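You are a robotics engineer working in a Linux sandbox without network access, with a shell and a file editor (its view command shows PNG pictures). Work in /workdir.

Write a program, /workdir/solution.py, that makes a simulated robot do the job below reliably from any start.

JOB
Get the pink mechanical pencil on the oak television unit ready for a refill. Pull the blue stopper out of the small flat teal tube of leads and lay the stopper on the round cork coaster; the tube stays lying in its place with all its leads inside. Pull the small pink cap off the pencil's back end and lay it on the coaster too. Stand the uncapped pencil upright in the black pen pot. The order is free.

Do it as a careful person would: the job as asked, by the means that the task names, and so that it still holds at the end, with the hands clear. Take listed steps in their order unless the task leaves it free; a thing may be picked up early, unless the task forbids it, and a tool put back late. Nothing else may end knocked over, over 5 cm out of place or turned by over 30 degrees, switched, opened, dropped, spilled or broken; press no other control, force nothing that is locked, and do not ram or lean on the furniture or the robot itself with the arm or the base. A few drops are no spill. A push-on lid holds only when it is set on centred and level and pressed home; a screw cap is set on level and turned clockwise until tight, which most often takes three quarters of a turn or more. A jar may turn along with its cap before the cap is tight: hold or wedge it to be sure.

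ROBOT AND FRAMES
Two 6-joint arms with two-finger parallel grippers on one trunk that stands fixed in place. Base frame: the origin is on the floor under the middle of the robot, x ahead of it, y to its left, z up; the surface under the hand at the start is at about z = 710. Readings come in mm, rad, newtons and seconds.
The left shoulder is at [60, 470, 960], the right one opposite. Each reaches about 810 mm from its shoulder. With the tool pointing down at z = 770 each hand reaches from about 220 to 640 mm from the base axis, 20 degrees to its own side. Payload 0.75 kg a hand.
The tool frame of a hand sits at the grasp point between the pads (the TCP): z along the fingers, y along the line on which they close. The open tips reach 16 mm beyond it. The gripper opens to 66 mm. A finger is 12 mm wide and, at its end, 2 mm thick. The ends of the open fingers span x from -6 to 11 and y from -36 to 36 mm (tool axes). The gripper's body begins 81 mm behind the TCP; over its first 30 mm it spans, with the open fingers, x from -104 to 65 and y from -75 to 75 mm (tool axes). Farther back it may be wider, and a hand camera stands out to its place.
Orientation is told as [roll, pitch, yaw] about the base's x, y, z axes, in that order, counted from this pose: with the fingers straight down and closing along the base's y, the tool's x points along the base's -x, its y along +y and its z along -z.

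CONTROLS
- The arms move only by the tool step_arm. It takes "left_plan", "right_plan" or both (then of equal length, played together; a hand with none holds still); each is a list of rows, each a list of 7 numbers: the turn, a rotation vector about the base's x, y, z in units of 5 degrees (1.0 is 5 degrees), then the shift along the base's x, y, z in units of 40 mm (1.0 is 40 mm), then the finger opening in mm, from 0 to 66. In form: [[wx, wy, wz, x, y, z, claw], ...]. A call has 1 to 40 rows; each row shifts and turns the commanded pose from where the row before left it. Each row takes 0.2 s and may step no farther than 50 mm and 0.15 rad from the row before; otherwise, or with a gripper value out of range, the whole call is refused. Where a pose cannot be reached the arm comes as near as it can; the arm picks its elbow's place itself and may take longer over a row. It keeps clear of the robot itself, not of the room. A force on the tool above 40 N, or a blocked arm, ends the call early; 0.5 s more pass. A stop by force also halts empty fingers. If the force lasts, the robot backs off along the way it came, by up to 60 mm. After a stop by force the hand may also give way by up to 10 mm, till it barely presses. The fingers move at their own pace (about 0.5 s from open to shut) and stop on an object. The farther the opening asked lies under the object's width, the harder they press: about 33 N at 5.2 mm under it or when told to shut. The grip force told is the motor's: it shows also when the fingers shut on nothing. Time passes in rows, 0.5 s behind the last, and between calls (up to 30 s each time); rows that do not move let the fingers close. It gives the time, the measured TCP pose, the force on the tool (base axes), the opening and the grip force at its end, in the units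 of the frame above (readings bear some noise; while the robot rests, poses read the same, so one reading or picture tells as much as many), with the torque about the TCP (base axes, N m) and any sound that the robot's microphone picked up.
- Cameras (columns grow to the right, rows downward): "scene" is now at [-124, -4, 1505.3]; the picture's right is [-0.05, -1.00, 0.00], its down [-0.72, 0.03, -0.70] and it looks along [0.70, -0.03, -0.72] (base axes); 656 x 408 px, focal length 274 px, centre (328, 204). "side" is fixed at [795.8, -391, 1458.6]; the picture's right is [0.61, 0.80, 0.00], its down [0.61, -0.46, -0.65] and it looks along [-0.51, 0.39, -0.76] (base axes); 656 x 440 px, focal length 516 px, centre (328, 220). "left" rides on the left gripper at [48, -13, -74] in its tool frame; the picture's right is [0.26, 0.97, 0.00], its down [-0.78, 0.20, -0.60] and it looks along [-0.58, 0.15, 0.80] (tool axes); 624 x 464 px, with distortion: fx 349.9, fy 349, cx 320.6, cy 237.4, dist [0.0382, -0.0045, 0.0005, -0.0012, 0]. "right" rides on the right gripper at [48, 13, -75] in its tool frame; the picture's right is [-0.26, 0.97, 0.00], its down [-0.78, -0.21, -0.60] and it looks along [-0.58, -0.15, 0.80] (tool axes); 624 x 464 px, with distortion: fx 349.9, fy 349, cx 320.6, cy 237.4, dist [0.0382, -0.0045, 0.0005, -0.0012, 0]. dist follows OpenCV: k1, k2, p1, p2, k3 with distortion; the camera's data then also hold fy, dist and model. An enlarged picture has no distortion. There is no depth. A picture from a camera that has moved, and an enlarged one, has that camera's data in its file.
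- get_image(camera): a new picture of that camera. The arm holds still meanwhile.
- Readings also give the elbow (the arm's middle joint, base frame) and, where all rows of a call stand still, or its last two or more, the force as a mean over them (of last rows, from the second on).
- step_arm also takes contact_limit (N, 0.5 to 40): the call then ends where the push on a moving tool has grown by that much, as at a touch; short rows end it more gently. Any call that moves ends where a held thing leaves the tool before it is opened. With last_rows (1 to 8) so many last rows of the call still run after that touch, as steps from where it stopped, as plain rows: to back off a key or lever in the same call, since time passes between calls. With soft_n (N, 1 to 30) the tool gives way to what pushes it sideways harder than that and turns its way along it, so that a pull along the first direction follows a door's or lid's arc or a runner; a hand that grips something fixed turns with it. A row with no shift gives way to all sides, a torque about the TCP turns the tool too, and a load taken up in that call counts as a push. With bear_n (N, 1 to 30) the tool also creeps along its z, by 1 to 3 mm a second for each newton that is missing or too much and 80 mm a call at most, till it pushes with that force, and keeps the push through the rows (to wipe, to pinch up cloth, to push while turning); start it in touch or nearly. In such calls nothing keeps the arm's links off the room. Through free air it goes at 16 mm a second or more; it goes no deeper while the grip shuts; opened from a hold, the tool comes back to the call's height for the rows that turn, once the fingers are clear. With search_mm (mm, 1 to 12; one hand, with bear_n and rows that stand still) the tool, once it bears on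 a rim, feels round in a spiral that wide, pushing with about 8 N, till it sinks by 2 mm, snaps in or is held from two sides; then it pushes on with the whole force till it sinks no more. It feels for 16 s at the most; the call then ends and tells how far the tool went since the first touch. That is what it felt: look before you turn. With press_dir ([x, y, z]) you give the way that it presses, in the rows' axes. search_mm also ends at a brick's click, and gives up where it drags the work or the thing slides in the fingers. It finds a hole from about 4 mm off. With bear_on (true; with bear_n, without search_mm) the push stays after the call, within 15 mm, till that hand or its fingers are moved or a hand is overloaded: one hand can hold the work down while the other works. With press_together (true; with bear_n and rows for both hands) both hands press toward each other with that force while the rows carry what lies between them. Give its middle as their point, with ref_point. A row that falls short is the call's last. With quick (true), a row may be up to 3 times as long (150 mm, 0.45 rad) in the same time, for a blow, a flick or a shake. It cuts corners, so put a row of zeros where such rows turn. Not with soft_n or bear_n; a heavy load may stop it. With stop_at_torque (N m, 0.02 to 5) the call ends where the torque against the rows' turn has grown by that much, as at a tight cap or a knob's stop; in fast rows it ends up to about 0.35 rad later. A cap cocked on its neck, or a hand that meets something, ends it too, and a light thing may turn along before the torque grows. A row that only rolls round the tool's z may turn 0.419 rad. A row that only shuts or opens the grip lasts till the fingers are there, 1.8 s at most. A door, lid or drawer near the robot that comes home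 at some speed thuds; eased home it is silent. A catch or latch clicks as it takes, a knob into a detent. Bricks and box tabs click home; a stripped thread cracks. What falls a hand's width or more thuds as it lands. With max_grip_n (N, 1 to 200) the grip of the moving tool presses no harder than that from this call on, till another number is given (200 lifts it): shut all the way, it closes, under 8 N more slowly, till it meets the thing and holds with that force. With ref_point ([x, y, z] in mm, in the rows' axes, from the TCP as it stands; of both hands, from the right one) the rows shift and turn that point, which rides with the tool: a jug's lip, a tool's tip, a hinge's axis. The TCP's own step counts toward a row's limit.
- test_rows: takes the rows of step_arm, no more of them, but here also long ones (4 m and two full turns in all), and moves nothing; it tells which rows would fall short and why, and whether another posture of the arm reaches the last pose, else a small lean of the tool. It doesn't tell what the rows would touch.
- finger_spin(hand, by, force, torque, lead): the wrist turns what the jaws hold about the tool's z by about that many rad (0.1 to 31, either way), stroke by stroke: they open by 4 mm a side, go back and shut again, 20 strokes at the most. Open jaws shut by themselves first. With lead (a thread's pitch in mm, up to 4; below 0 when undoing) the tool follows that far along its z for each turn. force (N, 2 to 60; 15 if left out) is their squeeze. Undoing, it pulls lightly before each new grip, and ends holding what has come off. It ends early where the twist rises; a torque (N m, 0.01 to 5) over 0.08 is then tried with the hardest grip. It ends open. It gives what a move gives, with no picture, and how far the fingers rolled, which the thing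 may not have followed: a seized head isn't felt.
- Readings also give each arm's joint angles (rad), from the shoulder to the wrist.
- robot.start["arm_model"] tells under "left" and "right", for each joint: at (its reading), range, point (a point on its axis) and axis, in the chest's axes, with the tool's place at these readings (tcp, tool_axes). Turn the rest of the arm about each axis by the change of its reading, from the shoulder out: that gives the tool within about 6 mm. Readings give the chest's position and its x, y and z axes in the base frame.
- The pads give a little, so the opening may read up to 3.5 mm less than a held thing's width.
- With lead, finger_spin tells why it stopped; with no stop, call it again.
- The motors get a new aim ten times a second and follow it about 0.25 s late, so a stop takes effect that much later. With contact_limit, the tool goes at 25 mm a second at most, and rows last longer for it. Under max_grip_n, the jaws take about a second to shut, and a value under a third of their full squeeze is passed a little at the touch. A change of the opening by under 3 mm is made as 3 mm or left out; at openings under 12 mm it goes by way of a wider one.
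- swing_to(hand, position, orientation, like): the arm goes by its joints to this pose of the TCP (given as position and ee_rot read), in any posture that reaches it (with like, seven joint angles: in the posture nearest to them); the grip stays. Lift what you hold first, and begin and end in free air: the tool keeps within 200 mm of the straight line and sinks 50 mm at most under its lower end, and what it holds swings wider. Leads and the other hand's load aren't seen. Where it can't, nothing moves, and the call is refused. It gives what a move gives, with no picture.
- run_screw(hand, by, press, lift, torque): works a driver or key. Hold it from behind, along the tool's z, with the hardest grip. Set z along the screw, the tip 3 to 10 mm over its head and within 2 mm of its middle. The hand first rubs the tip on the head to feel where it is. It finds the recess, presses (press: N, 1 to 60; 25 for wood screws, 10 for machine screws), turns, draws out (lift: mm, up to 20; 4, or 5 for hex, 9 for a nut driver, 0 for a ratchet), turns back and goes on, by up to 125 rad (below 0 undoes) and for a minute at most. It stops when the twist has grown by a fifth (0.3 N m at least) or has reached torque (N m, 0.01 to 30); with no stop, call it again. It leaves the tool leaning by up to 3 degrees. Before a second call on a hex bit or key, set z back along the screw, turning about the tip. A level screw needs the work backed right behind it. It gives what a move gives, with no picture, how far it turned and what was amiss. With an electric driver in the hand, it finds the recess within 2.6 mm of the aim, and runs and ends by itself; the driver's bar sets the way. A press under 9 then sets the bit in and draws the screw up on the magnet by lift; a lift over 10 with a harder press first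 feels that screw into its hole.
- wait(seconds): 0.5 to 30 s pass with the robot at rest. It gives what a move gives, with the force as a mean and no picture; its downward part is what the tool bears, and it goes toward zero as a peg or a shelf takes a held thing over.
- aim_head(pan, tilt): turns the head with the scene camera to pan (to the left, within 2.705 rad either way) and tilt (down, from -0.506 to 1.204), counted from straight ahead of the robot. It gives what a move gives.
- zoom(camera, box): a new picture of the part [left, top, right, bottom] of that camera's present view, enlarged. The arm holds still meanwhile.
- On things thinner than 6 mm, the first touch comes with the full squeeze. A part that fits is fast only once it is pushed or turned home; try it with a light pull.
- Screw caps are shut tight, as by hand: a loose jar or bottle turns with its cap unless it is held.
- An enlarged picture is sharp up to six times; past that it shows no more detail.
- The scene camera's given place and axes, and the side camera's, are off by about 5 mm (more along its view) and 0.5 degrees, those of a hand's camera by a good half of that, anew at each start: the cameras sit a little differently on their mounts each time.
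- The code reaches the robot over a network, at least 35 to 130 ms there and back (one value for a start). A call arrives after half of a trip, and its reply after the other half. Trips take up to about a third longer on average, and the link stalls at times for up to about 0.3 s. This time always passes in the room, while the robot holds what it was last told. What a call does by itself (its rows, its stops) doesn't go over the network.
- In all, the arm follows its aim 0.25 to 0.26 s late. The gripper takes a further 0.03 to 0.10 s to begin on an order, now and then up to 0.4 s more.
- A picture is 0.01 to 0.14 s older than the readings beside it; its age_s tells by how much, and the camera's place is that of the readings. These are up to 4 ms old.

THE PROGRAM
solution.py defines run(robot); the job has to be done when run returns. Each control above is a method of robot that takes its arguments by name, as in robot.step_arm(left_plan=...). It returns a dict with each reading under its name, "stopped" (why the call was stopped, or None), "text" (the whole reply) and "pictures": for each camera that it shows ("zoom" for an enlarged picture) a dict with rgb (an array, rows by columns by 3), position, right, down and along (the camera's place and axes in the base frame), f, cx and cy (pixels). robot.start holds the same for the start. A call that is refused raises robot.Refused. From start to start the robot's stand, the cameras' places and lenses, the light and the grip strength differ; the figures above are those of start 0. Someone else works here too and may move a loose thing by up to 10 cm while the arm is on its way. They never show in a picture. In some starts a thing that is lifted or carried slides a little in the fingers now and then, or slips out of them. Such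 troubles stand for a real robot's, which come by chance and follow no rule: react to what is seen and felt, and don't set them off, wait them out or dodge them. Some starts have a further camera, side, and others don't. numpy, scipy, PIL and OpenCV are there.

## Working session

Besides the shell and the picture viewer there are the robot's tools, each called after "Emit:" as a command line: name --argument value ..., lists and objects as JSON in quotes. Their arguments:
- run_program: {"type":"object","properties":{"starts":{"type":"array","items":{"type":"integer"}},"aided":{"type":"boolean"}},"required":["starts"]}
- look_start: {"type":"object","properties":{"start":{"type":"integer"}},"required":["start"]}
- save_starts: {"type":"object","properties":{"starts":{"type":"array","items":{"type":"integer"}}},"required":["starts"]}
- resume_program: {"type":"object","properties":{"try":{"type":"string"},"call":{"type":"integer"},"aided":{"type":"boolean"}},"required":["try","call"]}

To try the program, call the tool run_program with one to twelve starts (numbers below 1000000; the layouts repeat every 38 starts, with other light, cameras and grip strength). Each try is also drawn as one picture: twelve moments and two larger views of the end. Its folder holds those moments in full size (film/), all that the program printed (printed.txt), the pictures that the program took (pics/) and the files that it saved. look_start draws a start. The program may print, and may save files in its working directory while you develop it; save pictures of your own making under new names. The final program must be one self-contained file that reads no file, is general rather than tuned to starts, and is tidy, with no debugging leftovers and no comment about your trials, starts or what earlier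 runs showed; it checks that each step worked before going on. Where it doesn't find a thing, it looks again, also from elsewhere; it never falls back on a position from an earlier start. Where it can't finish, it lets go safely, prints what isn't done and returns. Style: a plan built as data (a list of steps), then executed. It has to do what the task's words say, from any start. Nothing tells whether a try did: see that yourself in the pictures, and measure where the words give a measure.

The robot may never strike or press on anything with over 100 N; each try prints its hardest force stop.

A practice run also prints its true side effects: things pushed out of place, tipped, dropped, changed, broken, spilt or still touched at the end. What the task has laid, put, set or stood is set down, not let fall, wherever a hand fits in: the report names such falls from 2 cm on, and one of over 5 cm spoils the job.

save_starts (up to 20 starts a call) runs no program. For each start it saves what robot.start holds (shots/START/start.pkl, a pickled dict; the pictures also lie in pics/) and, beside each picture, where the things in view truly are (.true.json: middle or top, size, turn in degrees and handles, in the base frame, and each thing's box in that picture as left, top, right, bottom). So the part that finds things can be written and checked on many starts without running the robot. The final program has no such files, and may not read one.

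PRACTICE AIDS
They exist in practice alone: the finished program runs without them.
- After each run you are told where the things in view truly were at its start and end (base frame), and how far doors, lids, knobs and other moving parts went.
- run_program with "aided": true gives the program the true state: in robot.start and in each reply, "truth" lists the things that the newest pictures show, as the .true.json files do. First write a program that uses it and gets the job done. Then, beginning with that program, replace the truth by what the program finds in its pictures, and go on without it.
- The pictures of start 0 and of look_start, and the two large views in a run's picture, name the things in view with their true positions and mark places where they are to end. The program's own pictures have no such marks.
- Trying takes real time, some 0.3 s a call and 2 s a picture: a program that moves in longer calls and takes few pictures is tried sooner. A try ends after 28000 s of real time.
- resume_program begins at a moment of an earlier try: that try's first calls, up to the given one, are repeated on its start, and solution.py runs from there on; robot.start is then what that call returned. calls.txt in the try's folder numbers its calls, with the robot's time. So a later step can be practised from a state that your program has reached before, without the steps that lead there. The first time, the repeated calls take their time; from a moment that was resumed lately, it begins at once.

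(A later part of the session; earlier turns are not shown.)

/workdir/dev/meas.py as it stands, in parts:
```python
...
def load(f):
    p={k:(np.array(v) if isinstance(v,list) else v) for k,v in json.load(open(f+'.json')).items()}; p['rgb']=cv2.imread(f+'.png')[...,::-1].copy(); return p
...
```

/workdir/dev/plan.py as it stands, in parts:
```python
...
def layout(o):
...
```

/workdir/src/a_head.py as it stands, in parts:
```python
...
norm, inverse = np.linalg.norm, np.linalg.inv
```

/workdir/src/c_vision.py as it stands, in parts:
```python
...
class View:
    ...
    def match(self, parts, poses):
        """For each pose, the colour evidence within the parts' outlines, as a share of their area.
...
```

```bash
cd /workdir && cat runs/010_start2/trace.txt | cut -c1-220 | tail -120
```

```text
#135 TAKE left lead tube (472.8,66.9,710.0,-114.2°) x-24 f0 l34 [ -51.  121.  101.  -70.  101. -121.]
#136 TEXT stops so far: 1, the hardest at 40 N
#136    l n7 F (418.3,239.7,918.5,-145.1°) miss [ 20.1  15.4 -11.3] [-1.4 -1.6  1.8]° sag [-75   2   3 -25  26 -53] w29 F [ 5 -3 -1] o 28.1 t215
#137 TEXT stops so far: 1, the hardest at 40 N
#137    l n6 F (493.8,93.3,923.6,-114.1°) miss [11.1  4.4 -6.2] [-0.4 -1.7  1.2]° sag [-61   5  16 -21 -17 -34] w29 F [ 3 -2 -2] o 28.1 t218
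#138 TEXT stops so far: 1, the hardest at 40 N
#138    l n4 F (480.9,87.8,823.6,-114.3°) miss [-1.7 -1.   0.3] [-0.2  0.3 -0.2]° sag [-62   6  16 -26 -12 -32] w29 F [-9  5 -4] o 28.1 t220
#140 TEXT stops so far: 1, the hardest at 40 N
#140 claw l [66.] -> 65.9 0.1 (482.2,87.6,823.9,-114.6°)
#141 TEXT stops so far: 1, the hardest at 40 N
#141    l n3 F (480.3,89.1,796.6,-114.8°) miss [-2.1  0.9 -2. ] [-0.  -0.1 -0.3]° sag [-63   3  30 -29 -20 -19] w29 F [-8  5 -4] o 65.9 t222
#142 TEXT stops so far: 1, the hardest at 40 N
#142    l n3 F (483.9,87.8,774.5,-114.1°) miss [ 1.2 -1.   1.2] [-0.  -0.   0.1]° sag [-63   4  22 -28 -17 -25] w29 F [ 3 -2 -3] o 65.9 t224
#143 align cc 0.90
#143 learn l [0.5 0.1 0.4] [-0.1 -0.2  0.1]° sd [0.2 0.3 0.2]
#143 locate 0.80 (472.3,65.8,710.0,-113.0°) moved (1.3,0.0,0.0,1.1°)
#144 TEXT stops so far: 1, the hardest at 40 N
#144    l n2 F (481.6,89.1,755.4,-113.5°) miss [-1.5  1.3 -1.1] [-0.2  0.1  0.1]° sag [-62   1  30 -34 -22 -16] w29 F [-7  3 -2] o 65.9 t226
#145 TEXT stops so far: 1, the hardest at 40 N
#145    l n2 F (481.0,87.0,738.1,-113.2°) miss [-0.7 -0.9 -0.2] [-0.1 -0.  -0.2]° sag [-64   2  30 -35 -23 -14] w29 F [12 -7 -5] o 65.9 t228
#146 align cc 0.79
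#146 learn l [-0.2 -0.2 -0.2] [ 0.  0. -0.]° sd [0.2 0.5 0.4]
#146 locate 0.67 (472.3,64.8,710.0,-115.6°) moved (0.9,0.4,0.0,-2.6°)
#147 TEXT stops so far: 1, the hardest at 40 N
#147 claw l [30.] -> 30.0 0.0 (480.6,86.6,738.1,-113.5°)
#148 TEXT stops so far: 1, the hardest at 40 N
#148    l n2 F (480.5,87.6,720.2,-115.6°) miss [-2.1  1.1 -0.1] [ 0.   0.3 -0.2]° sag [-63  -1  37 -37 -19 -11] w29 F [-7  3 -1] o 30.0 t231
#149 TEXT stops so far: 1, the hardest at 40 N
#149    l n1 F (484.7,86.8,715.6,-115.8°) miss [2.1 0.3 2.3] [ 0.1 -0.3  0. ]° sag [-62  -5  33 -31 -18 -16] w29 F [-13   6   0] o 30.0 t232
#150 TEXT stops so far: 1, the hardest at 40 N
#150    l n1 F (483.2,85.8,714.5,-115.2°) miss [ 0.5 -0.7  1.3] [-0.4  0.2  0.4]° sag [-61  -6  35 -41 -19 -16] w29 F [-7  3 -1] o 29.7 t234
#151 TEXT stops so far: 1, the hardest at 40 N
#151    l n1 F (483.1,85.6,714.6,-115.9°) miss [ 0.4 -0.9  1.3] [-0.2  0.1 -0.2]° sag [-60  -5  29 -43 -15 -14] w29 F [10 -6 -3] o 30.0 t235
#152 TEXT stops so far: 1, the hardest at 40 N
#152    l n1 F (483.2,86.7,714.4,-116.0°) miss [0.5 0.2 1.1] [ 0.2 -0.3 -0.3]° sag [-61  -6  28 -36 -14 -15] w28 F [-3  1  0] o 30.0 t236
#153 locate 0.58 (472.6,66.0,710.0,-115.6°) moved (-1.2,-0.2,0.0,0.0°)
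#154 TEXT stops so far: 1, the hardest at 40 N
#154 claw l [18. 14. 10.  0.  0.] -> 11.1 32.5 (483.3,86.9,714.3,-116.0°)
#154 TAKE right lead tube (472.6,66.0,710.0,-115.6°) x38 f180 l28 [ 90. 121.  95.  24.  49. 274.]
#155 TEXT stops so far: 1, the hardest at 40 N
#155    r n10 F (387.7,-166.7,933.2,120.5°) miss [ 7.5 -5.4 -5.6] [-0.9  0.  -1. ]° sag [  8  14 -39 -15  44  22] w17 F [ 2  0 -1] o 27.8 ('other', '(483.3,87.0,714.4,-116.1°)', array([0, 0, 0]), 11.1) t242
#156 TEXT stops so far: 1, the hardest at 40 N
#156    r n9 F (458.6,33.1,933.3,64.8°) miss [ 2.3  1.2 -5.5] [-0.7  0.6  0.6]° sag [  4  42 -77 -10  71  10] w17 F [3 4 2] o 27.8 ('other', '(483.3,87.0,714.4,-116.1°)', array([0, 0, 0]), 11.1) t244
#157 TEXT stops so far: 1, the hardest at 40 N
#157    r n4 F (454.9,26.7,824.5,64.2°) miss [-1.4 -5.3  1.6] [-0.  -0.4 -0.4]° sag [  3  18 -36 -18  48  17] w17 F [ 0 -2  0] o 27.8 ('other', '(483.3,87.1,714.4,-116.1°)', array([0, 0, 0]), 11.1) t246
#159 TEXT stops so far: 1, the hardest at 40 N
#159 claw r [66.] -> 65.9 0.1 (454.6,26.5,824.4,64.2°)
#160 TEXT stops so far: 1, the hardest at 40 N
#160    r n3 F (455.7,29.6,801.4,64.0°) miss [0.3 0.4 2.8] [ 0.4 -0.2 -0.2]° sag [  4  11 -29 -17  40  20] w17 F [-3 -5  1] o 65.9 ('other', '(483.4,87.1,714.5,-116.1°)', array([ 1, -1,  0]), 11.1) t250
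#161 TEXT stops so far: 1, the hardest at 40 N
#161    r n3 F (454.3,29.6,770.4,64.6°) miss [-2.  -2.3 -2.4] [-0.7  0.3  0.2]° sag [  4  11 -26 -24  50  22] w17 F [-2 -2  0] o 65.9 ('other', '(483.4,87.1,714.5,-116.1°)', array([ 0, -1, -1]), 11.1) t251
#162 align cc 0.82
#162 learn r [-0.2  0.3  0.2] [ 0.1 -0.2  0.1]° sd [0.4 0.5 0.3]
#162 locate 0.97 (473.0,66.8,710.0,-115.8°) moved (-0.8,0.0,0.0,-0.1°)
#163 TEXT stops so far: 1, the hardest at 40 N
#163    r n2 F (455.3,31.8,754.7,64.8°) miss [-0.1  0.4  0.5] [ 0.1 -0.2  0.2]° sag [  5  10 -23 -21  45  16] w17 F [3 1 0] o 65.9 ('other', '(483.4,87.1,714.5,-116.1°)', array([1, 0, 0]), 11.1) t253
#164 TEXT stops so far: 1, the hardest at 40 N
#164    r n2 F (456.4,32.9,737.4,64.1°) miss [-0.1  0.2 -0.5] [-0.1 -0.  -0.2]° sag [  6  11 -24 -26  45  23] w17 F [-5 -6  0] o 65.9 ('other', '(483.4,87.1,714.5,-116.1°)', array([0, 0, 1]), 11.1) t255
#165 align cc 0.79
#165 learn r [-0.3 -0.7  0. ] [0.  0.1 0.1]° sd [0.3 0.6 0.4]
#165 locate 0.84 (472.9,66.8,710.0,-116.1°) moved (0.0,-0.1,0.0,-0.3°)
#166 TEXT stops so far: 1, the hardest at 40 N
#166 claw r [30.] -> 30.0 0.1 (456.5,32.2,737.3,64.3°)
#167 TEXT stops so far: 1, the hardest at 40 N
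#167    r n2 F (456.7,31.8,720.6,63.9°) miss [ 0.4 -1.1  0.7] [-0.  -0.2 -0.1]° sag [  5   7 -17 -30  41  26] w17 F [2 1 0] o 30.0 ('other', '(483.4,87.1,714.5,-116.1°)', array([1, 0, 0]), 11.1) t258
#168 TEXT stops so far: 1, the hardest at 40 N
#168    r n1 F (456.8,32.5,713.9,63.7°) miss [ 0.5 -0.4  1.1] [ 0.2 -0.1 -0.2]° sag [  4   3 -12 -27  36  25] w17 F [-9 -9  2] o 30.0 ('other', '(483.4,87.2,714.6,-116.1°)', array([0, 1, 1]), 11.1) t259
#169 locate 0.66 (472.9,67.3,710.0,-116.1°) moved (-0.4,-0.3,0.0,-0.0°)
#170 TEXT stops so far: 1, the hardest at 40 N
#170 claw r [18. 14. 10.  0.  0.] -> 10.8 32.9 (456.7,32.9,714.0,63.7°)
#170 PULL lead tube
#171 TEXT stops so far: 1, the hardest at 40 N
#171    r n1 c (454.3,30.7,714.4,63.6°) miss [-0.2  2.3  0.3] [ 0.4 -0.1 -0. ]° sag [  4   3 -12 -27  36  25] w17 F [-2 -2 -1] o 10.8 ('other', '(481.2,85.1,714.9,-116.3°)', array([ 0, -2,  1]), 11.1) t263
#172 TEXT stops so far: 1, the hardest at 40 N
#172    r n1 c (451.2,27.4,714.5,63.8°) miss [-1.2  3.5  0.5] [ 0.4 -0.2  0.1]° sag [  4   3 -12 -27  36  25] w17 F [-2 -2  0] o 10.8 ('other', '(478.6,81.2,715.0,-116.5°)', array([-3, -4, -1]), 11.1) t264
#173 TEXT stops so far: 1, the hardest at 40 N
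#173    r n1 c (449.4,24.9,714.9,63.7°) miss [-0.7  5.5  0.9] [ 0.6 -0.2  0.1]° sag [  4   3 -12 -27  36  25] w17 F [10 15  0] o 10.8 ('other', '(476.8,78.8,715.7,-116.6°)', array([-3, -4,  0]), 11.1) t265
#174 TEXT stops so far: 1, the hardest at 40 N
#174    r n1 c (446.5,21.4,715.8,63.6°) miss [-1.4  6.5  1.8] [ 0.6 -0.3 -0.1]° sag [  4   3 -12 -27  36  25] w17 F [2 6 0] o 10.8 ('other', '(474.2,74.9,716.3,-116.7°)', array([-5, -7,  0]), 11.1) t267
#175 TEXT stops so far: 1, the hardest at 40 N
#175    r n1 c (443.8,18.1,716.4,63.7°) miss [-1.9  7.7  2.4] [ 0.8 -0.5 -0. ]° sag [  4   3 -12 -27  36  25] w17 F [ 4  9 -5] o 10.8 ('other', '(471.4,71.7,716.8,-116.8°)', array([-5, -8,  0]), 11.1) t268
#176 TEXT stops so far: 1, the hardest at 40 N
#176    r n1 c (441.4,14.8,717.8,64.0°) miss [-2.1  8.9  3.7] [ 1.  -0.9  0.2]° sag [  4   3 -12 -27  36  25] w17 F [12 21 -6] o 10.8 ('other', '(469.4,68.5,718.0,-117.0°)', array([ -5, -11,  -1]), 11.1) t270
#177 TEXT stops so far: 1, the hardest at 40 N
#177    r n1 c (438.4,11.3,718.8,64.0°) miss [-2.9  9.8  4.8] [ 0.9 -0.7  0.2]° sag [  4   3 -12 -27  36  25] w17 F [10 21 -5] o 10.8 ('other', '(466.5,64.8,718.9,-117.2°)', array([ -6, -12,   0]), 11.1) t271
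#178 TEXT stops so far: 1, the hardest at 40 N
#178    r n1 c (437.6,9.5,719.9,64.1°) miss [-1.5 12.5  5.9] [ 1.1 -1.1  0.2]° sag [  4   3 -12 -27  36  25] w17 F [15 25 -8] o 10.8 ('other', '(465.3,63.0,719.3,-117.2°)', array([ -6, -15,  -2]), 11.1) t272
#179 TEXT stops so far: 1, the hardest at 40 N
#179    r n1 c (434.8,5.6,722.9,64.4°) miss [-2.1 13.1  8.9] [ 1.3 -1.3  0.4]° sag [  4   3 -12 -27  36  25] w17 F [ 7 16 -7] o 10.8 ('other', '(462.7,59.6,720.1,-117.4°)', array([ -6, -17,  -1]), 11.1) t274
#180 STOPPED stopped in row 3 (right hand): the force on the tool passed its limit at 40 N (the readings are from after the stop); the commanded pose is now the measured one
#180 TEXT stops so far: 2, the hardest at 40 N
#180 TEXT stopped in row 3 (right hand): the force on the tool passed its limit at 40 N (the readings are from after the stop); the commanded pose is now the measured one
#180 TROUBLE the right arm was stopped: stopped in row 3 (right hand): the force on the tool passed its limit at 40 N (the readings are from after the stop); the commanded pose is now the measured one
#181 TEXT stops so far: 2, the hardest at 40 N
#181 claw r [10.8 14.3 17.8 22.8 27.8] -> 27.5 0.0 (433.0,2.6,724.8,64.5°)
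#182 TEXT stops so far: 2, the hardest at 40 N
#182    r n5 F (432.3,1.4,742.4,64.4°) miss [-0.7 -1.2 -7.3] [-0.5  0.4 -0.1]° sag [  4  18 -17 -30  36  30] w17 F [ 6  7 -5] o 27.5 ('other', '(460.5,57.4,720.1,-117.6°)', array([ 3, -1,  0]), 11.1) t279
#183 TEXT stops so far: 2, the hardest at 40 N
#183    r n7 F (432.2,9.4,934.3,65.2°) miss [-0.1  8.  -0.7] [0.6 0.5 1.3]° sag [  4  42 -52  -1  49   0] w17 F [ 3  4 -3] o 27.5 ('other', '(460.4,57.4,720.0,-117.6°)', array([ 3, -2, -1]), 11.1) t282
#184 TEXT stops so far: 2, the hardest at 40 N
#184    r n10 F (359.5,-197.7,939.0,127.2°) miss [-3.1 -2.2  4.3] [-0.1 -0.8 -0.6]° sag [ 11  17 -36 -14  43  21] w17 F [ 1  1 -2] o 27.5 ('other', '(460.5,57.5,719.9,-117.7°)', array([-2,  2,  0]), 11.1) t285
#185 TEXT stops so far: 2, the hardest at 40 N
#185    r n9 F (297.1,-376.6,938.4,-179.3°) miss [-2.9  3.4  3.4] [ 0.5 -0.1  0.7]° sag [ 22   4 -37  -6  51  16] w17 F [4 2 2] o 27.5 ('other', '(460.6,57.4,720.0,-117.7°)', array([-1,  1,  0]), 11.1) t288
#186 TEXT stops so far: 2, the hardest at 40 N
#186 claw l [11.1 14.6 18.1 23.1 28.1] -> 27.8 0.0 (459.8,57.5,720.5,-117.6°)
#187 TEXT stops so far: 2, the hardest at 40 N
#187    l n5 F (439.8,29.1,747.9,-118.5°) miss [-19.9 -28.4   2.3] [-1.3  1.4 -1.4]° sag [-115   12   -3  -68   -4  -36] w28 F [ 2  0 -3] o 27.8 t292
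#188 TEXT stops so far: 2, the hardest at 40 N
#188    l n7 F (447.8,26.1,934.8,-117.5°) miss [ 8.  -3.  -0.2] [ 0.5 -0.6  1.2]° sag [-116   33  -46  -52   -3  -67] w28 F [ 2 -1  0] o 27.8 t295
#189 TEXT stops so far: 2, the hardest at 40 N
#189    l n7 F (348.7,195.1,946.1,-151.1°) miss [-25.2  -8.   11.2] [ 1.5  2.6 -1.4]° sag [-166    7  -44  -52   61 -115] w28 F [ 6 -4  3] o 27.8 t298
#190 TEXT stops so far: 2, the hardest at 40 N
#190    l n7 F (265.8,368.6,943.5,179.0°) miss [-34.2 -11.4   8.5] [ 3.7  2.2 -1.1]° sag [-309  -53  -22   -9  162 -253] w28 F [-3  1  4] o 27.8 t300
#191 TEXT stops so far: 2, the hardest at 40 N
#191    l n2 F (294.9,393.8,929.8,-179.4°) miss [-5.1 13.8 -5.2] [1.7 0.4 0.6]° sag [-284  -66    8   19  159 -249] w28 F [11 -2 -1] o 27.8 t302
#195 SURVEY coaster(675.0,34.0,710.0,0.0°) pen pot(706.0,-165.0,710.0,0.0°) lead tube(448.6,37.8,710.0,-117.9°) stopper(430.9,4.4,710.0,-117.9°) pencil(585.2,-79.9,710.0,-89.7°) pencil cap(585.5,-149.4,710.0,-89.7°) ['le
#195 TRUTH lead tube[432.0, 48.0, 713.0] y-28 t90 mechanical pencil[570.0, -61.0, 716.0] y0 t90 pen pot[690.0, -150.0, 759.0] y-90 t0 pencil cap[569.0, -133.0, 715.0] y0 t90 fine pencil lead[431.0, 51.0, 712.0] y152 t90
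#195 END left [  2.9  -9.   -2.7 -19.9  -9.2 -29.8] [10.2 -7.1 -2.1]
#195 END right [-15.3  -5.4   2.9 -16.7  23.7 -11. ] [ 7.3 -4.5  0.3]
#195 real 719 s, cpu 20
```

View /workdir/start0/pics/000_scene.png

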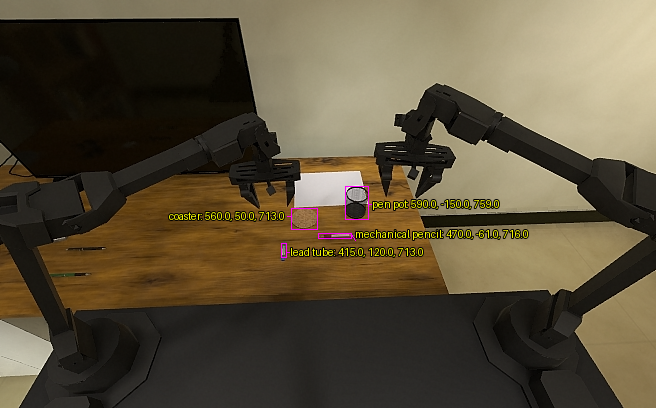

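```bash
cd /workdir && grep -v "stops so far" runs/010_start6/trace.txt | cut -c1-200 | grep -n -A45 "TAKE right mechanical\|TAKE right pencil (" | tail -62; grep STOPPED runs/010_start*/trace.txt | cut -c1-330; ls runs/010_start6/pics | tail -8; ls runs/010_start6/film; python3 -c "
exec(open('dev/plan.py').read().split('if __name__')[0]); J=layout((0,0)); print(J.left.links)"
```

```text
149-#131 claw l [ 9.8 13.3 16.8 21.8 26.8] -> 27.2 0.0 (470.1,-4.2,714.8,-90.6°)
150-#132    l n5 F (467.7,-2.7,729.8,-89.9°) miss [ -2.4   1.5 -10. ] [0.6 0.8 0.1]° sag [ -8  10  27  24 -15 -26] w17 F [-1  0 -4] o 27.2 ('other', '(469.8,-123.1,713.3,90.8°)', array([4, 2, 0]), 6.6) t2
151-#133    l n8 F (468.4,-3.6,935.2,-90.8°) miss [ 0.7 -0.9  0.2] [-0.  -0.1 -0.8]° sag [ -7  21   7  22  -1 -15] w17 F [ 15 -13   1] o 27.2 ('other', '(469.8,-123.1,713.3,90.7°)', array([3, 1, 1]), 6.6)
152-#134    l n8 F (378.4,200.8,945.9,-140.6°) miss [-0.1 -0.2 10.8] [-1.4 -0.6  0.2]° sag [ 1 -3  8  6  4 -8] w17 F [ 6 -2  0] o 27.2 ('other', '(469.8,-123.1,713.3,90.7°)', array([2, 3, 0]), 6.6) t209
153-#135    l n7 F (300.5,377.1,940.1,179.8°) miss [ 0.5 -2.9  5.1] [-1.2 -0.  -0.2]° sag [  7 -11  -3 -15  15  10] w17 F [ 9 -4  3] o 27.2 ('other', '(469.8,-123.2,713.3,90.7°)', array([1, 1, 1]), 6.6) t
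154-#135 SET right pencil cap (420.0,-60.0,710.0,-90.0°) [ 75. 112. 111.  37.  75. 194.]
155-#136    r n2 F (468.5,-124.6,727.3,90.6°) miss [-1.3 -1.4 -4.4] [-0.3  0.2 -0. ]° sag [  6   7   1 -23  -2  28] w21 F [12  8 -4] o 6.6 t215
156-#137    r n2 F (468.3,-122.9,749.3,90.9°) miss [-1.5  0.3 -0.7] [-0.1  0.3  0.3]° sag [  7   9   0 -22   3  25] w21 F [ 7  4 -2] o 6.6 t216
157-#138    r n3 F (451.3,-99.2,751.6,90.5°) miss [1.1 0.2 2. ] [ 0.3 -0.1 -0.1]° sag [  5   6   0 -18   4  21] w21 F [ 5  5 -2] o 6.6 t218
158-#139    r n3 F (430.9,-77.1,747.9,90.2°) miss [-1.1 -1.4 -2. ] [-0.5  0.3  0.1]° sag [  5  10  -3 -26  11  29] w21 F [-9 -7 -1] o 6.6 t220
159-#140    r n2 F (421.3,-59.5,749.2,90.1°) miss [ 1.3  0.5 -0.8] [-0.  -0.3 -0. ]° sag [  6  13  -5 -31   8  32] w21 F [ 2  2 -2] o 6.6 t222
160-#141    r n3 F (420.0,-59.3,730.5,89.9°) miss [-0.   0.7  3.2] [ 0.4 -0.2 -0.1]° sag [  6   5   2 -27   3  28] w21 F [ 3  4 -3] o 6.6 t223
161-#143    r n2 F (419.3,-60.5,716.5,89.9°) miss [-0.7 -0.5 -1.7] [ 0.1  0.1 -0.1]° sag [  6   6   7 -21  -2  23] w21 F [-3  0 -2] o 6.6 t225
162-#144    r n1 F (420.2,-60.7,714.1,89.9°) miss [ 0.2 -0.7  1.8] [-0.2  0.2 -0.1]° sag [  5   3   5 -27   6  30] w21 F [-4 -5  0] o 6.6 t227
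163-#145    r n1 F (420.8,-58.9,713.0,89.8°) miss [0.8 1.1 0.7] [ 0.3 -0.  -0.2]° sag [  5   3   4 -23   4  31] w21 F [-2 -3  1] o 6.6 t228
--
222:#203 TAKE right pencil (468.6,-33.4,710.0,-89.9°) x42 f180 l34 [ 60. 118. 107.  75.  75. 151.]
223-#204    r n8 F (388.2,-218.7,922.9,133.1°) miss [ -0.6  -0.9 -15.7] [-1.7  0.6 -0.9]° sag [ -2  12 -14   2  13   9] w21 F [-6 -3 -5] o 23.3 t325
224-#205    r n7 F (468.6,-74.9,933.1,89.7°) miss [-0.1  0.6 -5.5] [-1.   0.  -0.4]° sag [  5  20 -16 -19   8  28] w21 F [-6 -4 -2] o 23.3 t327
225-#206    r n4 F (467.4,-75.7,826.3,90.2°) miss [-1.2 -0.2  3. ] [-0.1 -0.3 -0.2]° sag [  8   8  -4 -24   1  34] w21 F [10  7 -1] o 23.3 t329
226-#208 claw r [66.] -> 65.9 0.0 (467.3,-75.8,826.2,90.2°)
227-#209    r n3 F (467.8,-76.2,797.8,89.7°) miss [-0.2 -0.6 -1.9] [-0.2  0.1 -0.3]° sag [  8   9   0 -25  -4  38] w21 F [-9 -6 -2] o 65.9 t332
228-#210    r n3 F (468.1,-75.5,774.8,90.4°) miss [-0.6 -0.   1.5] [ 0.1 -0.   0.3]° sag [  8   5   2 -22  -2  32] w21 F [-10  -7   0] o 65.9 t334
229-#211 align cc 0.89
230-#211 learn r [-0.1 -0.1  0.3] [-0.   0.   0.1]° sd [0.2 0.4 0.2]
231-#211 locate 0.85 (468.6,-32.8,710.0,-90.7°) moved (-0.6,0.0,0.0,-0.8°)
232-#212    r n2 F (468.6,-76.3,756.6,89.5°) miss [ 0.6 -1.1 -0.1] [-0.1  0.2 -0.3]° sag [  7   5   3 -23  -1  38] w21 F [ 0  0 -2] o 65.9 t336
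233-#213    r n2 F (469.1,-75.5,738.2,89.3°) miss [ 1.  -0.6 -0.1] [ 0.  -0.2 -0.2]° sag [  5   4   5 -21  -6  35] w21 F [-2 -2  0] o 65.9 t338
234-#214 align cc 0.83
235-#214 learn r [ 0.2  0.4 -0.3] [-0.  -0.2 -0. ]° sd [0.2 0.5 0.3]
236-#214 locate 0.64 (468.4,-33.2,710.0,-87.8°) moved (0.4,-0.2,0.0,2.8°)
237-#215 claw r [30.] -> 29.9 0.1 (469.5,-75.2,738.0,89.4°)
238-#216    r n2 F (468.4,-74.9,719.9,92.5°) miss [-1.5  0.3 -0.4] [ 0.1 -0.2  0.1]° sag [  7   1  15 -13 -13  24] w21 F [-5 -2  0] o 29.9 t340
239-#217    r n1 F (471.4,-74.5,716.1,92.3°) miss [1.5 0.7 2.8] [0.2 0.1 0.2]° sag [  5   1   5 -16  -2  26] w21 F [-13  -8   3] o 29.9 t342
240-#218    r n1 F (472.4,-74.4,714.8,92.2°) miss [2.5 0.8 1.6] [ 0.1 -0.3 -0.2]° sag [  5   1   0 -18  -3  30] w21 F [ 8  5 -1] o 29.9 t343
241-#219    r n1 F (472.2,-74.5,714.8,91.8°) miss [2.3 0.7 1.5] [ 0.3 -0.2 -0.5]° sag [  4   1  -2 -13  -6  32] w21 F [ 4  3 -1] o 29.6 t345
242-#220    r n1 F (471.6,-74.9,715.0,92.5°) miss [1.6 0.3 1.7] [ 0.4 -0.4  0. ]° sag [  2  -2   0  -8 -10  20] w21 F [12  9 -2] o 29.5 t346
243-#221    r n1 F (470.8,-75.0,714.8,92.2°) miss [0.8 0.1 1.5] [ 0.2 -0.1 -0.1]° sag [  1  -4   0  -5 -10  19] w21 F [2 2 1] o 30.3 t347
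244-#222 locate 0.51 (468.1,-34.9,710.0,-87.8°) moved (1.7,-0.3,0.0,0.0°)
245-#223    r n1 F (466.3,-78.8,714.8,92.0°) miss [-3.4 -1.9 -5.5] [-0.8  0.5  0.2]° sag [  2   0   1 -18  -8  30] w23 F [12  8 -2] o 30.2 t349
246-#224    r n1 F (468.6,-76.5,714.8,91.9°) miss [-1.2  0.3  1.5] [ 0.3  0.3 -0.1]° sag [  2  -3   5 -13  -7  27] w25 F [-2 -2  4] o 29.2 t350
247-#225    r n1 F (468.6,-76.5,714.8,92.1°) miss [-1.2  0.3  1.5] [0.2 0.2 0. ]° sag [ 2 -7 11 -8 -6 24] w25 F [-6 -5  6] o 29.2 t352
248-#226    r n1 F (469.6,-76.4,715.0,92.6°) miss [-0.2  0.4  1.7] [-0.1 -0.2  0.3]° sag [  4 -11  11 -13  -4  24] w25 F [-15 -10   6] o 29.9 t353
249-#227    r n1 F (470.7,-76.3,714.6,92.0°) miss [0.9 0.6 1.3] [ 0.  -0.1 -0.2]° sag [  4 -12   9 -14  -4  29] w25 F [-6 -6  7] o 29.2 t355
250-#228    r n1 F (470.8,-76.3,714.7,92.0°) miss [1.1 0.5 1.4] [ 0.4 -0.2 -0.3]° sag [  3 -15  11  -2  -9  23] w25 F [-2 -2  6] o 29.8 t356
251-#229 locate 0.51 (468.3,-32.6,710.0,-87.8°) moved (-2.3,0.3,0.0,0.0°)
252-#230    r n1 F (467.7,-77.2,714.8,92.5°) miss [-2.2 -2.6 -5.5] [-0.7  0.1  0.4]° sag [  3 -11  13 -10  -9  22] w27 F [-7 -5  2] o 29.9 t358
253-#231    r n1 F (469.9,-76.2,714.7,92.1°) miss [-0.  -1.7  1.4] [-0.1  0.3  0.1]° sag [  0 -13  14 -12  -2  23] w28 F [-12 -10  10] o 28.9 t359
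254-#232    r n1 F (472.2,-75.7,714.7,91.9°) miss [ 2.3 -1.2  1.4] [-0.  -0.2 -0.4]° sag [ -3 -16  14 -15  -5  28] w28 F [-12 -11   8] o 30.4 t361
255-#233    r n1 F (472.1,-75.5,714.7,92.2°) miss [ 2.1 -1.   1.4] [ 0.3 -0.1 -0. ]° sag [ -8 -16  11 -11  -3  21] w28 F [-5 -9 10] o 30.0 t362
256-#234    r n1 F (472.3,-75.7,714.6,92.1°) miss [ 2.3 -1.1  1.3] [-0.1 -0.2 -0.2]° sag [-11 -18  10 -15  -3  25] w28 F [-4 -9  8] o 30.6 t364
257-#235    r n1 F (472.1,-75.7,714.6,92.0°) miss [ 2.2 -1.2  1.3] [ 0.2 -0.2 -0.3]° sag [-15 -20  11 -11  -5  22] w28 F [ 4 -5  8] o 30.0 t365
258-#236 locate 0.52 (468.5,-33.0,710.0,-87.8°) moved (0.4,0.2,0.0,0.0°)
259-#237 claw r [18. 14. 10.  0.  0.] -> 11.3 32.8 (468.4,-72.0,714.8,92.6°)
260-#237 SET right pencil (683.3,-164.0,780.0,0.0°) [  63.  123.   75. -115.   60.  134.]
261-#238    r n3 F (460.4,-66.8,733.2,93.3°) miss [ -8.    5.3 -10.6] [-0.7  0.6  1.1]° sag [  2   3  -1 -20  -2  27] w28 F [ 4  3 -1] o 11.3 t369
262-#239    r n3 F (466.4,-72.3,772.2,92.3°) miss [-2.  -0.3 -0.6] [-0.1  0.3 -0.1]° sag [  3   1   6 -18  -2  29] w28 F [-8 -5  2] o 11.3 t371
263-#240    r n3 F (470.7,-69.4,804.6,93.2°) miss [2.3 2.7 2.8] [ 0.3 -0.3  0.4]° sag [  3   6 -14 -19   7  28] w28 F [8 6 1] o 11.3 t373
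264-#241    r n3 F (469.0,-72.0,829.6,92.3°) miss [ 0.6  0.  -1.1] [-0.  -0.3 -0.5]° sag [  4   4  -6 -18  -6  30] w28 F [1 1 0] o 11.3 t374
265-#242    r n3 F (467.7,-71.4,859.3,93.0°) miss [-0.7  0.7 -0.4] [-0.1  0.1  0.5]° sag [  5   8 -13 -19   2  26] w28 F [4 0 0] o 11.3 t376
266-#243    r n3 F (468.4,-71.3,890.1,92.5°) miss [0.  0.7 1.4] [ 0.1  0.1 -0.1]° sag [  6   8 -17 -19   4  30] w28 F [6 4 1] o 11.3 t378
267-#244    r n3 F (468.5,-72.0,915.0,92.5°) miss [ 0.1  0.  -2.7] [-0.2  0.1 -0. ]° sag [  6  13 -18 -20   3  31] w28 F [ 0  0 -2] o 11.3 t380
runs/010_start2/trace.txt:#120 STOPPED stopped in row 4 (right hand): the force on the tool passed its limit at 40 N (the readings are from after the stop); the commanded pose is now the measured one
runs/010_start2/trace.txt:#180 STOPPED stopped in row 3 (right hand): the force on the tool passed its limit at 40 N (the readings are from after the stop); the commanded pose is now the measured one
runs/010_start4/trace.txt:#49 STOPPED stopped in row 3 (right hand): the force on the tool passed its limit at 40 N (the readings are from after the stop); the commanded pose is now the measured one
runs/010_start4/trace.txt:#80 STOPPED stopped in row 4 (right hand): the force on the tool passed its limit at 40 N (the readings are from after the stop); the commanded pose is now the measured one
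runs/010_start4/trace.txt:#82 STOPPED stopped in row 3 (right hand): the force on the tool passed its limit at 40 N (the readings are from after the stop); the commanded pose is now the measured one
runs/010_start6/trace.txt:#46 STOPPED stopped in row 2 (right hand): the held thing left the tool; the commanded pose is now the measured one
320_zoom.json
320_zoom.png
321_zoom.json
321_zoom.png
322_zoom.json
322_zoom.png
323_zoom.json
323_zoom.png
00_0s.png
01_23s.png
02_46s.png
03_70s.png
04_98s.png
05_125s.png
06_152s.png
07_192s.png
08_240s.png
09_297s.png
10_371s.png
11_439s.png
(np.float64(305.8837197367654), np.float64(299.9745822565639), np.float64(199.7159482865603))
```

```bash
cd /workdir && grep -v "stops so far" runs/010_start6/trace.txt | cut -c1-200 | tail -32; cat > /tmp/v.py <<'E'
import cv2,numpy as np
a=cv2.imread('runs/010_start6/pics/323_zoom.png'); b=cv2.imread('runs/010_start6/pics/322_zoom.png'); print(a.shape)
cv2.imwrite('dev/s.png',np.hstack([a,b]))
E
python3 /tmp/v.py
```

```text
#250    r n3 F (529.4,-98.0,939.0,118.7°) miss [0.1 0.1 0.4] [-0.1  0.1  0.2]° sag [  5  50 -58  -6  35  12] w28 F [ 1  1 -3] o 11.3 t391
#251    r n3 F (542.1,-103.6,936.0,122.9°) miss [ 0.6 -0.1 -2.5] [-0.   0.1  0.3]° sag [  3  55 -59  -2  33   5] w28 F [23 18  4] o 11.3 t393
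#252    r n3 F (552.9,-109.0,938.2,126.8°) miss [0.9 1.1 4.8] [ 0.4 -0.4  0.3]° sag [  3  55 -74   0  37   0] w28 F [-3 -1 -3] o 11.3 t394
#253    r n3 F (557.7,-119.4,911.3,131.0°) miss [-0.9  0.2 -6.8] [-0.2  0.5  0.2]° sag [  2  61 -64   4  31  -3] w28 F [12 10  0] o 11.3 t396
#254    r n3 F (569.7,-126.8,917.3,135.0°) miss [ 0.8 -0.4  5. ] [ 0.2 -0.3  0.1]° sag [  1  57 -72   5  36  -7] w28 F [ 5  3 -3] o 11.3 t398
#255    r n3 F (580.8,-130.5,912.4,139.5°) miss [-2.4 -0.3 -4.8] [-0.2  0.8  0.3]° sag [  0  58 -62  13  37 -13] w28 F [-9 -5 -5] o 11.3 t400
#256    r n3 F (601.7,-130.0,939.2,142.4°) miss [1.3 1.9 8.2] [ 0.8 -1.   0.5]° sag [  0  42 -53  15  21 -17] w28 F [4 3 0] o 11.3 t402
#257    r n3 F (614.5,-136.1,943.0,146.3°) miss [-0.3 -0.6  5.3] [-0.  -0.1  0.1]° sag [  0  38 -62  17  31 -23] w28 F [-6 -6 -2] o 11.3 t404
#258    r n3 F (627.0,-139.6,937.3,151.2°) miss [-0.   1.3 -0.3] [0.1 0.2 0.4]° sag [ -1  42 -70  25  34 -33] w28 F [-20 -15  -6] o 11.3 t406
#259    r n3 F (638.2,-146.6,933.5,156.3°) miss [-1.  -0.4 -4. ] [0.1 0.4 0.3]° sag [ -3  37 -51  31  22 -35] w28 F [1 1 0] o 11.3 t408
#260    r n3 F (651.0,-150.5,938.1,161.9°) miss [-0.5  1.   0.8] [ 0.1 -0.   0.2]° sag [ -2  35 -49  33  20 -36] w28 F [-4 -4 -2] o 11.3 t409
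#261    r n3 F (662.9,-155.5,936.6,169.4°) miss [-0.8  1.3 -0.6] [-0.1  0.3  0.5]° sag [ -2  34 -48  43  17 -50] w28 F [-6 -5 -1] o 11.3 t411
#262    r n2 F (671.1,-160.4,937.2,173.7°) miss [-0.8  0.1  0.1] [0.3 0.2 0. ]° sag [ -2  30 -42  49  15 -50] w28 F [14  9  3] o 11.3 t413
#263    r n2 F (679.5,-164.9,925.9,-178.8°) miss [ -0.5  -0.9 -11.1] [-0.6  0.9  0.4]° sag [ -5  42 -37  57  10 -62] w28 F [-2 -3 -4] o 11.3 t414
#264    r n3 F (679.3,-164.5,895.7,-179.0°) miss [-0.4  0.1 -0.5] [0.1 0.  0.4]° sag [ -6  37 -27  57  -1 -62] w28 F [-1 -2 -3] o 11.3 t416
#265    r n3 F (678.1,-162.1,866.6,-179.2°) miss [-1.8  2.2 -0. ] [ 0.  -0.   0.4]° sag [ -3  33 -18  53  -8 -59] w28 F [ 4  5 -3] o 11.3 t418
#266    r n3 F (679.7,-166.4,838.5,179.7°) miss [-0.3 -2.4  1.5] [ 0.2  0.  -0.1]° sag [ -7  23  -4  50 -13 -54] w28 F [-8 -6 -2] o 11.3 t420
#268    r n2 F (679.9,-159.8,829.7,-179.7°) miss [-0.2  4.2  1.7] [-0.  -0.3  0.3]° sag [ -3  27 -11  51  -9 -58] w28 F [-3 -3 -3] o 11.3 t421
#269    r n1 F (681.2,-163.7,825.4,179.7°) miss [1.2 0.3 3.4] [ 0.2 -0.1  0. ]° sag [ -5  24 -15  60 -10 -67] w28 F [ 1  1 -3] o 11.3 t423
#270    r n1 F (680.1,-166.0,821.3,179.6°) miss [ 0.1 -2.  -0.7] [ 0.1  0.  -0.3]° sag [ -6  23 -11  55  -9 -58] w28 F [ 1 -1 -3] o 11.3 t424
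#271    r n1 F (680.6,-163.3,823.1,-179.6°) miss [0.6 0.7 1.1] [-0.1 -0.   0.3]° sag [ -7  23 -13  62 -11 -69] w28 F [-5 -5 -3] o 11.3 t426
#272 claw r [11.3 14.8 18.3 23.3 28.3] -> 28.3 0.1 (680.9,-163.3,824.4,179.9°)
#273    r n5 F (682.5,-161.8,855.5,179.0°) miss [1.6 1.5 6.1] [ 0.5 -0.6 -0.1]° sag [ -6  19 -20  59 -11 -63] w28 F [-2 -2 -1] o 28.3 t430
#274    r n3 F (683.3,-163.9,938.1,178.2°) miss [ 0.8 -2.1  3.1] [-0.1 -0.2 -0.8]° sag [ -5  21 -32  55   6 -57] w28 F [-3 -1 -2] o 28.3 t432
#275    r n8 F (490.7,-275.0,944.4,178.8°) miss [-0.9 -3.   7.9] [-0.6 -0.4 -0.9]° sag [ -1   8 -39  35  33 -36] w28 F [2 1 3] o 28.3 t435
#276    r n8 F (298.6,-384.1,939.5,178.9°) miss [-1.4 -4.1  4.5] [-0.5 -0.8 -1.1]° sag [ -2 -14 -33  20  40 -13] w28 F [-2  0  3] o 28.3 t438
#277    r n1 F (298.1,-381.2,926.1,179.7°) miss [-1.9 -1.2 -8.9] [-0.7  1.8 -0.3]° sag [ -3   5 -31  21  41 -10] w18 F [ 1  0 -7] o 28.3 t439
#281 SURVEY coaster(649.0,40.0,710.0,0.0°) pen pot(678.0,-164.0,710.0,0.0°) lead tube(509.8,109.5,710.0,179.5°) stopper(472.0,109.8,710.0,179.5°) pencil(714.8,-176.1,710.0,-3.9°) pencil cap(784.1,-180
#281 TRUTH lead tube[515.0, 120.0, 713.0] y-90 t90 mechanical pencil[690.0, -151.0, 764.0] y83 t35 pen pot[690.0, -150.0, 759.0] y-90 t0 lead tube cap[480.0, 120.0, 713.0] y-90 t90
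#281 END left [-14.6   6.9  -6.1  -2.6 -10.  -11.5] [-4.5 -3.3  1.5]
#281 END right [-19.4   1.4   3.4  57.  -41.8  56.1] [-15.6  -8.2   3.1]
#281 real 647 s, cpu 29
(408, 656, 3)
```

View /workdir/dev/s.png

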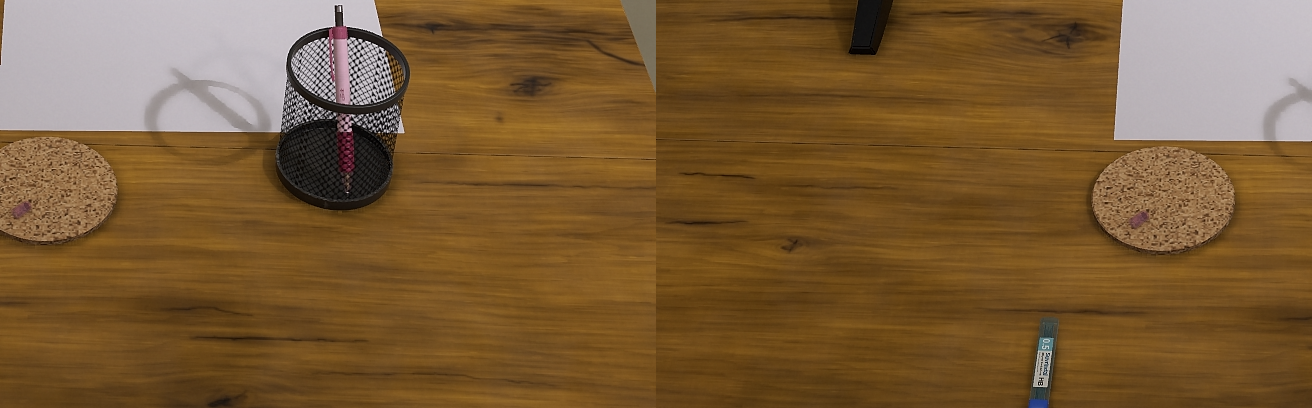

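```bash
cd /workdir && cat > /tmp/s.py <<'E'
import pickle,numpy as np,re
np.set_printoptions(linewidth=200,suppress=True,precision=2)
for run,ns in (('010_start2',(118,119,121,122)),('010_start4',(78,79,81,83,84))):
    V=pickle.load(open(f'runs/{run}/views.pkl','rb'))
    for e in V:
        if e['kind']=='send' and e['n'] in ns: print(run,e['n'],e['side'],e['q0'],'->',e['q'],len(e['aims']))
E
python3 /tmp/s.py; grep -v "stops so far" runs/010_start2/trace.txt | grep -E "^#(11[6-9]|12[0-3]) " | cut -c1-170;  grep -v "stops so far" runs/010_start4/trace.txt | grep -E "^#(7[6-9]|8[0-3]) " | cut -c1-170; sed -n '120p' runs/010_start2/calls.txt | cut -c1-600; python3 - <<'E'
import re,glob,pickle,numpy as np
rows=[]
for d in glob.glob('/workdir/runs/0[01][09]_start*'):
    V={e['n']:e for e in pickle.load(open(d+'/views.pkl','rb')) if e['kind']=='send'}
    for l in open(d+'/trace.txt'):
        m=re.match(r'#(\d+)\s+([lr]) n(\d+) F .* F \[([^\]]*)\] o',l)
        if m and int(m[1]) in V: e=V[int(m[1])]; rows.append((e['q'][2],np.linalg.norm([float(x) for x in m[4].split()]),m[2]=='l'))
R=np.array(rows)
for a,b in ((.4,.7),(.7,.8),(.8,.9),(.9,1),(1,1.2),(1.2,1.5),(1.5,2.5)):
    for s in (0,1):
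        k=(R[:,0]>=a)&(R[:,0]<b)&(R[:,2]==s)
        if k.any(): print(a,b,'rl'[s],k.sum(),np.percentile(R[k,1],[50,90,100]).round())
E
```

```text
010_start2 118 right [0.87 1.22 0.97 0.49 0.39 2.42] -> [0.87 1.21 1.   0.51 0.38 2.4 ] 4
010_start2 119 right [0.87 1.21 1.   0.51 0.38 2.4 ] -> [0.87 1.19 1.03 0.55 0.36 2.36] 4
010_start2 121 right [0.86 1.18 1.05 0.56 0.35 2.34] -> [0.86 1.18 1.05 0.55 0.35 2.36] 5
010_start2 122 right [0.86 1.18 1.05 0.55 0.35 2.36] -> [0.86 1.14 1.06 0.51 0.39 2.39] 8
010_start4 78 right [0.75 1.25 0.78 0.18 0.99 2.25] -> [0.75 1.26 0.76 0.18 0.99 2.26] 4
010_start4 79 right [0.75 1.26 0.76 0.18 0.99 2.26] -> [0.75 1.26 0.77 0.18 0.99 2.25] 4
010_start4 81 right [0.75 1.26 0.76 0.18 0.99 2.25] -> [0.75 1.16 0.24 0.15 1.62 2.35] 11
#116    r n1 c (468.8,45.8,716.4,68.3°) miss [-4.   6.1  1.6] [ 0.4 -0.3 -0.5]° sag [  7   2 -10 -70  28  69] w17 F [1 7 0] o 11.1 ('other', '(491.5,101.6,716.5,-112.1°)'
#117    r n1 c (466.5,42.6,716.7,68.6°) miss [-4.5  7.6  1.9] [ 0.3 -0.3 -0.3]° sag [  7   2 -10 -70  28  69] w17 F [ 6 14 -3] o 11.1 ('other', '(489.2,98.3,716.7,-112.3°
#118    r n1 c (464.9,39.5,717.5,68.6°) miss [-4.2  9.1  2.8] [ 0.4 -0.5 -0.4]° sag [  7   2 -10 -70  28  69] w17 F [13 21 -6] o 11.1 ('other', '(487.9,95.4,717.9,-112.4°
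#119    r n1 c (462.2,36.2,719.0,69.0°) miss [-5.2 10.5  4.2] [ 0.7 -0.6 -0. ]° sag [  7   2 -10 -70  28  69] w17 F [ 8 19 -4] o 10.8 ('other', '(485.1,91.8,718.3,-112.6°
#120 STOPPED stopped in row 4 (right hand): the force on the tool passed its limit at 40 N (the readings are from after the stop); the commanded pose is now the measured 
#120 TEXT stopped in row 4 (right hand): the force on the tool passed its limit at 40 N (the readings are from after the stop); the commanded pose is now the measured one
#120 TROUBLE the right arm was stopped: stopped in row 4 (right hand): the force on the tool passed its limit at 40 N (the readings are from after the stop); the commande
#121 claw r [10.8 14.3 17.8 22.8 27.8] -> 27.8 0.1 (460.2,32.0,719.6,68.7°)
#122    r n5 F (458.0,31.9,736.3,68.8°) miss [-2.2 -0.1 -8.2] [-0.3  0.6  0.3]° sag [  7  20 -18 -58  32  55] w17 F [11 11 -6] o 27.8 ('other', '(483.1,88.9,718.4,-112.7°
#123    r n8 F (456.9,37.8,935.8,69.3°) miss [-1.1  5.9  0.8] [0.7 0.7 1.2]° sag [  6  38 -50 -28  51  29] w17 F [ 1  1 -3] o 27.8 ('other', '(483.0,88.9,718.3,-112.7°)',
#76 locate 0.79 (483.6,-64.0,710.0,-89.7°) moved (-0.1,0.2,0.0,0.0°)
#77    r n1 F (483.1,-39.3,715.5,90.6°) miss [-0.4 -0.3 -3. ] [-0.1 -0.   0.3]° sag [  2 -25  17 -29   9  19] w28 F [3 4 0] o 30.0 t120
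#78    r n1 F (484.0,-38.7,714.2,90.3°) miss [0.5 0.2 2.7] [-0.2 -0.   0. ]° sag [  3 -26  10 -32  16  23] w29 F [-20 -18   5] o 30.0 t121
#79    r n1 F (483.9,-39.0,713.9,90.4°) miss [0.4 0.  2.3] [0.1 0.  0.2]° sag [  2 -30  10 -30  20  20] w29 F [-22 -20   6] o 30.0 t122
#80 STOPPED stopped in row 4 (right hand): the force on the tool passed its limit at 40 N (the readings are from after the stop); the commanded pose is now the measured o
#80 TEXT stopped in row 4 (right hand): the force on the tool passed its limit at 40 N (the readings are from after the stop); the commanded pose is now the measured one
#80 TROUBLE the right arm was stopped: stopped in row 4 (right hand): the force on the tool passed its limit at 40 N (the readings are from after the stop); the commanded
#81    r n8 F (490.5,-32.3,926.3,91.0°) miss [ 6.2  6.4 -8.7] [-0.3  0.6  0.6]° sag [   1   78 -169  -26  103   23] w29 F [18 16  4] o 30.0 t126
#82 STOPPED stopped in row 3 (right hand): the force on the tool passed its limit at 40 N (the readings are from after the stop); the commanded pose is now the measured o
#82 TEXT stopped in row 3 (right hand): the force on the tool passed its limit at 40 N (the readings are from after the stop); the commanded pose is now the measured one
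#82 TROUBLE the right arm was stopped: stopped in row 3 (right hand): the force on the tool passed its limit at 40 N (the readings are from after the stop); the commanded
#82 END left [ 19.6   5.3 -11.9  31.   20.8 -53.4] [ 1.6 -5.6  2.5]
#82 END right [ -4.2   1.4 -16.4   2.8   3.3 -35.3] [ 6.7 -1.5 -0.9]
#82 real 181 s, cpu 12
120 182.2 s step_arm
0.4 0.7 r 14 [ 7. 18. 26.]
0.4 0.7 l 3 [3. 4. 4.]
0.7 0.8 r 53 [ 9. 22. 32.]
0.7 0.8 l 33 [ 9. 19. 24.]
0.8 0.9 r 31 [ 7. 17. 21.]
0.8 0.9 l 25 [10. 18. 23.]
0.9 1 r 25 [ 7. 16. 18.]
0.9 1 l 50 [ 7. 15. 18.]
1 1.2 r 73 [ 7. 15. 19.]
1 1.2 l 79 [ 7. 15. 17.]
1.2 1.5 r 13 [ 7. 10. 12.]
1.2 1.5 l 6 [6. 7. 8.]
1.5 2.5 r 32 [5. 7. 9.]
1.5 2.5 l 37 [ 5.  9. 11.]
```

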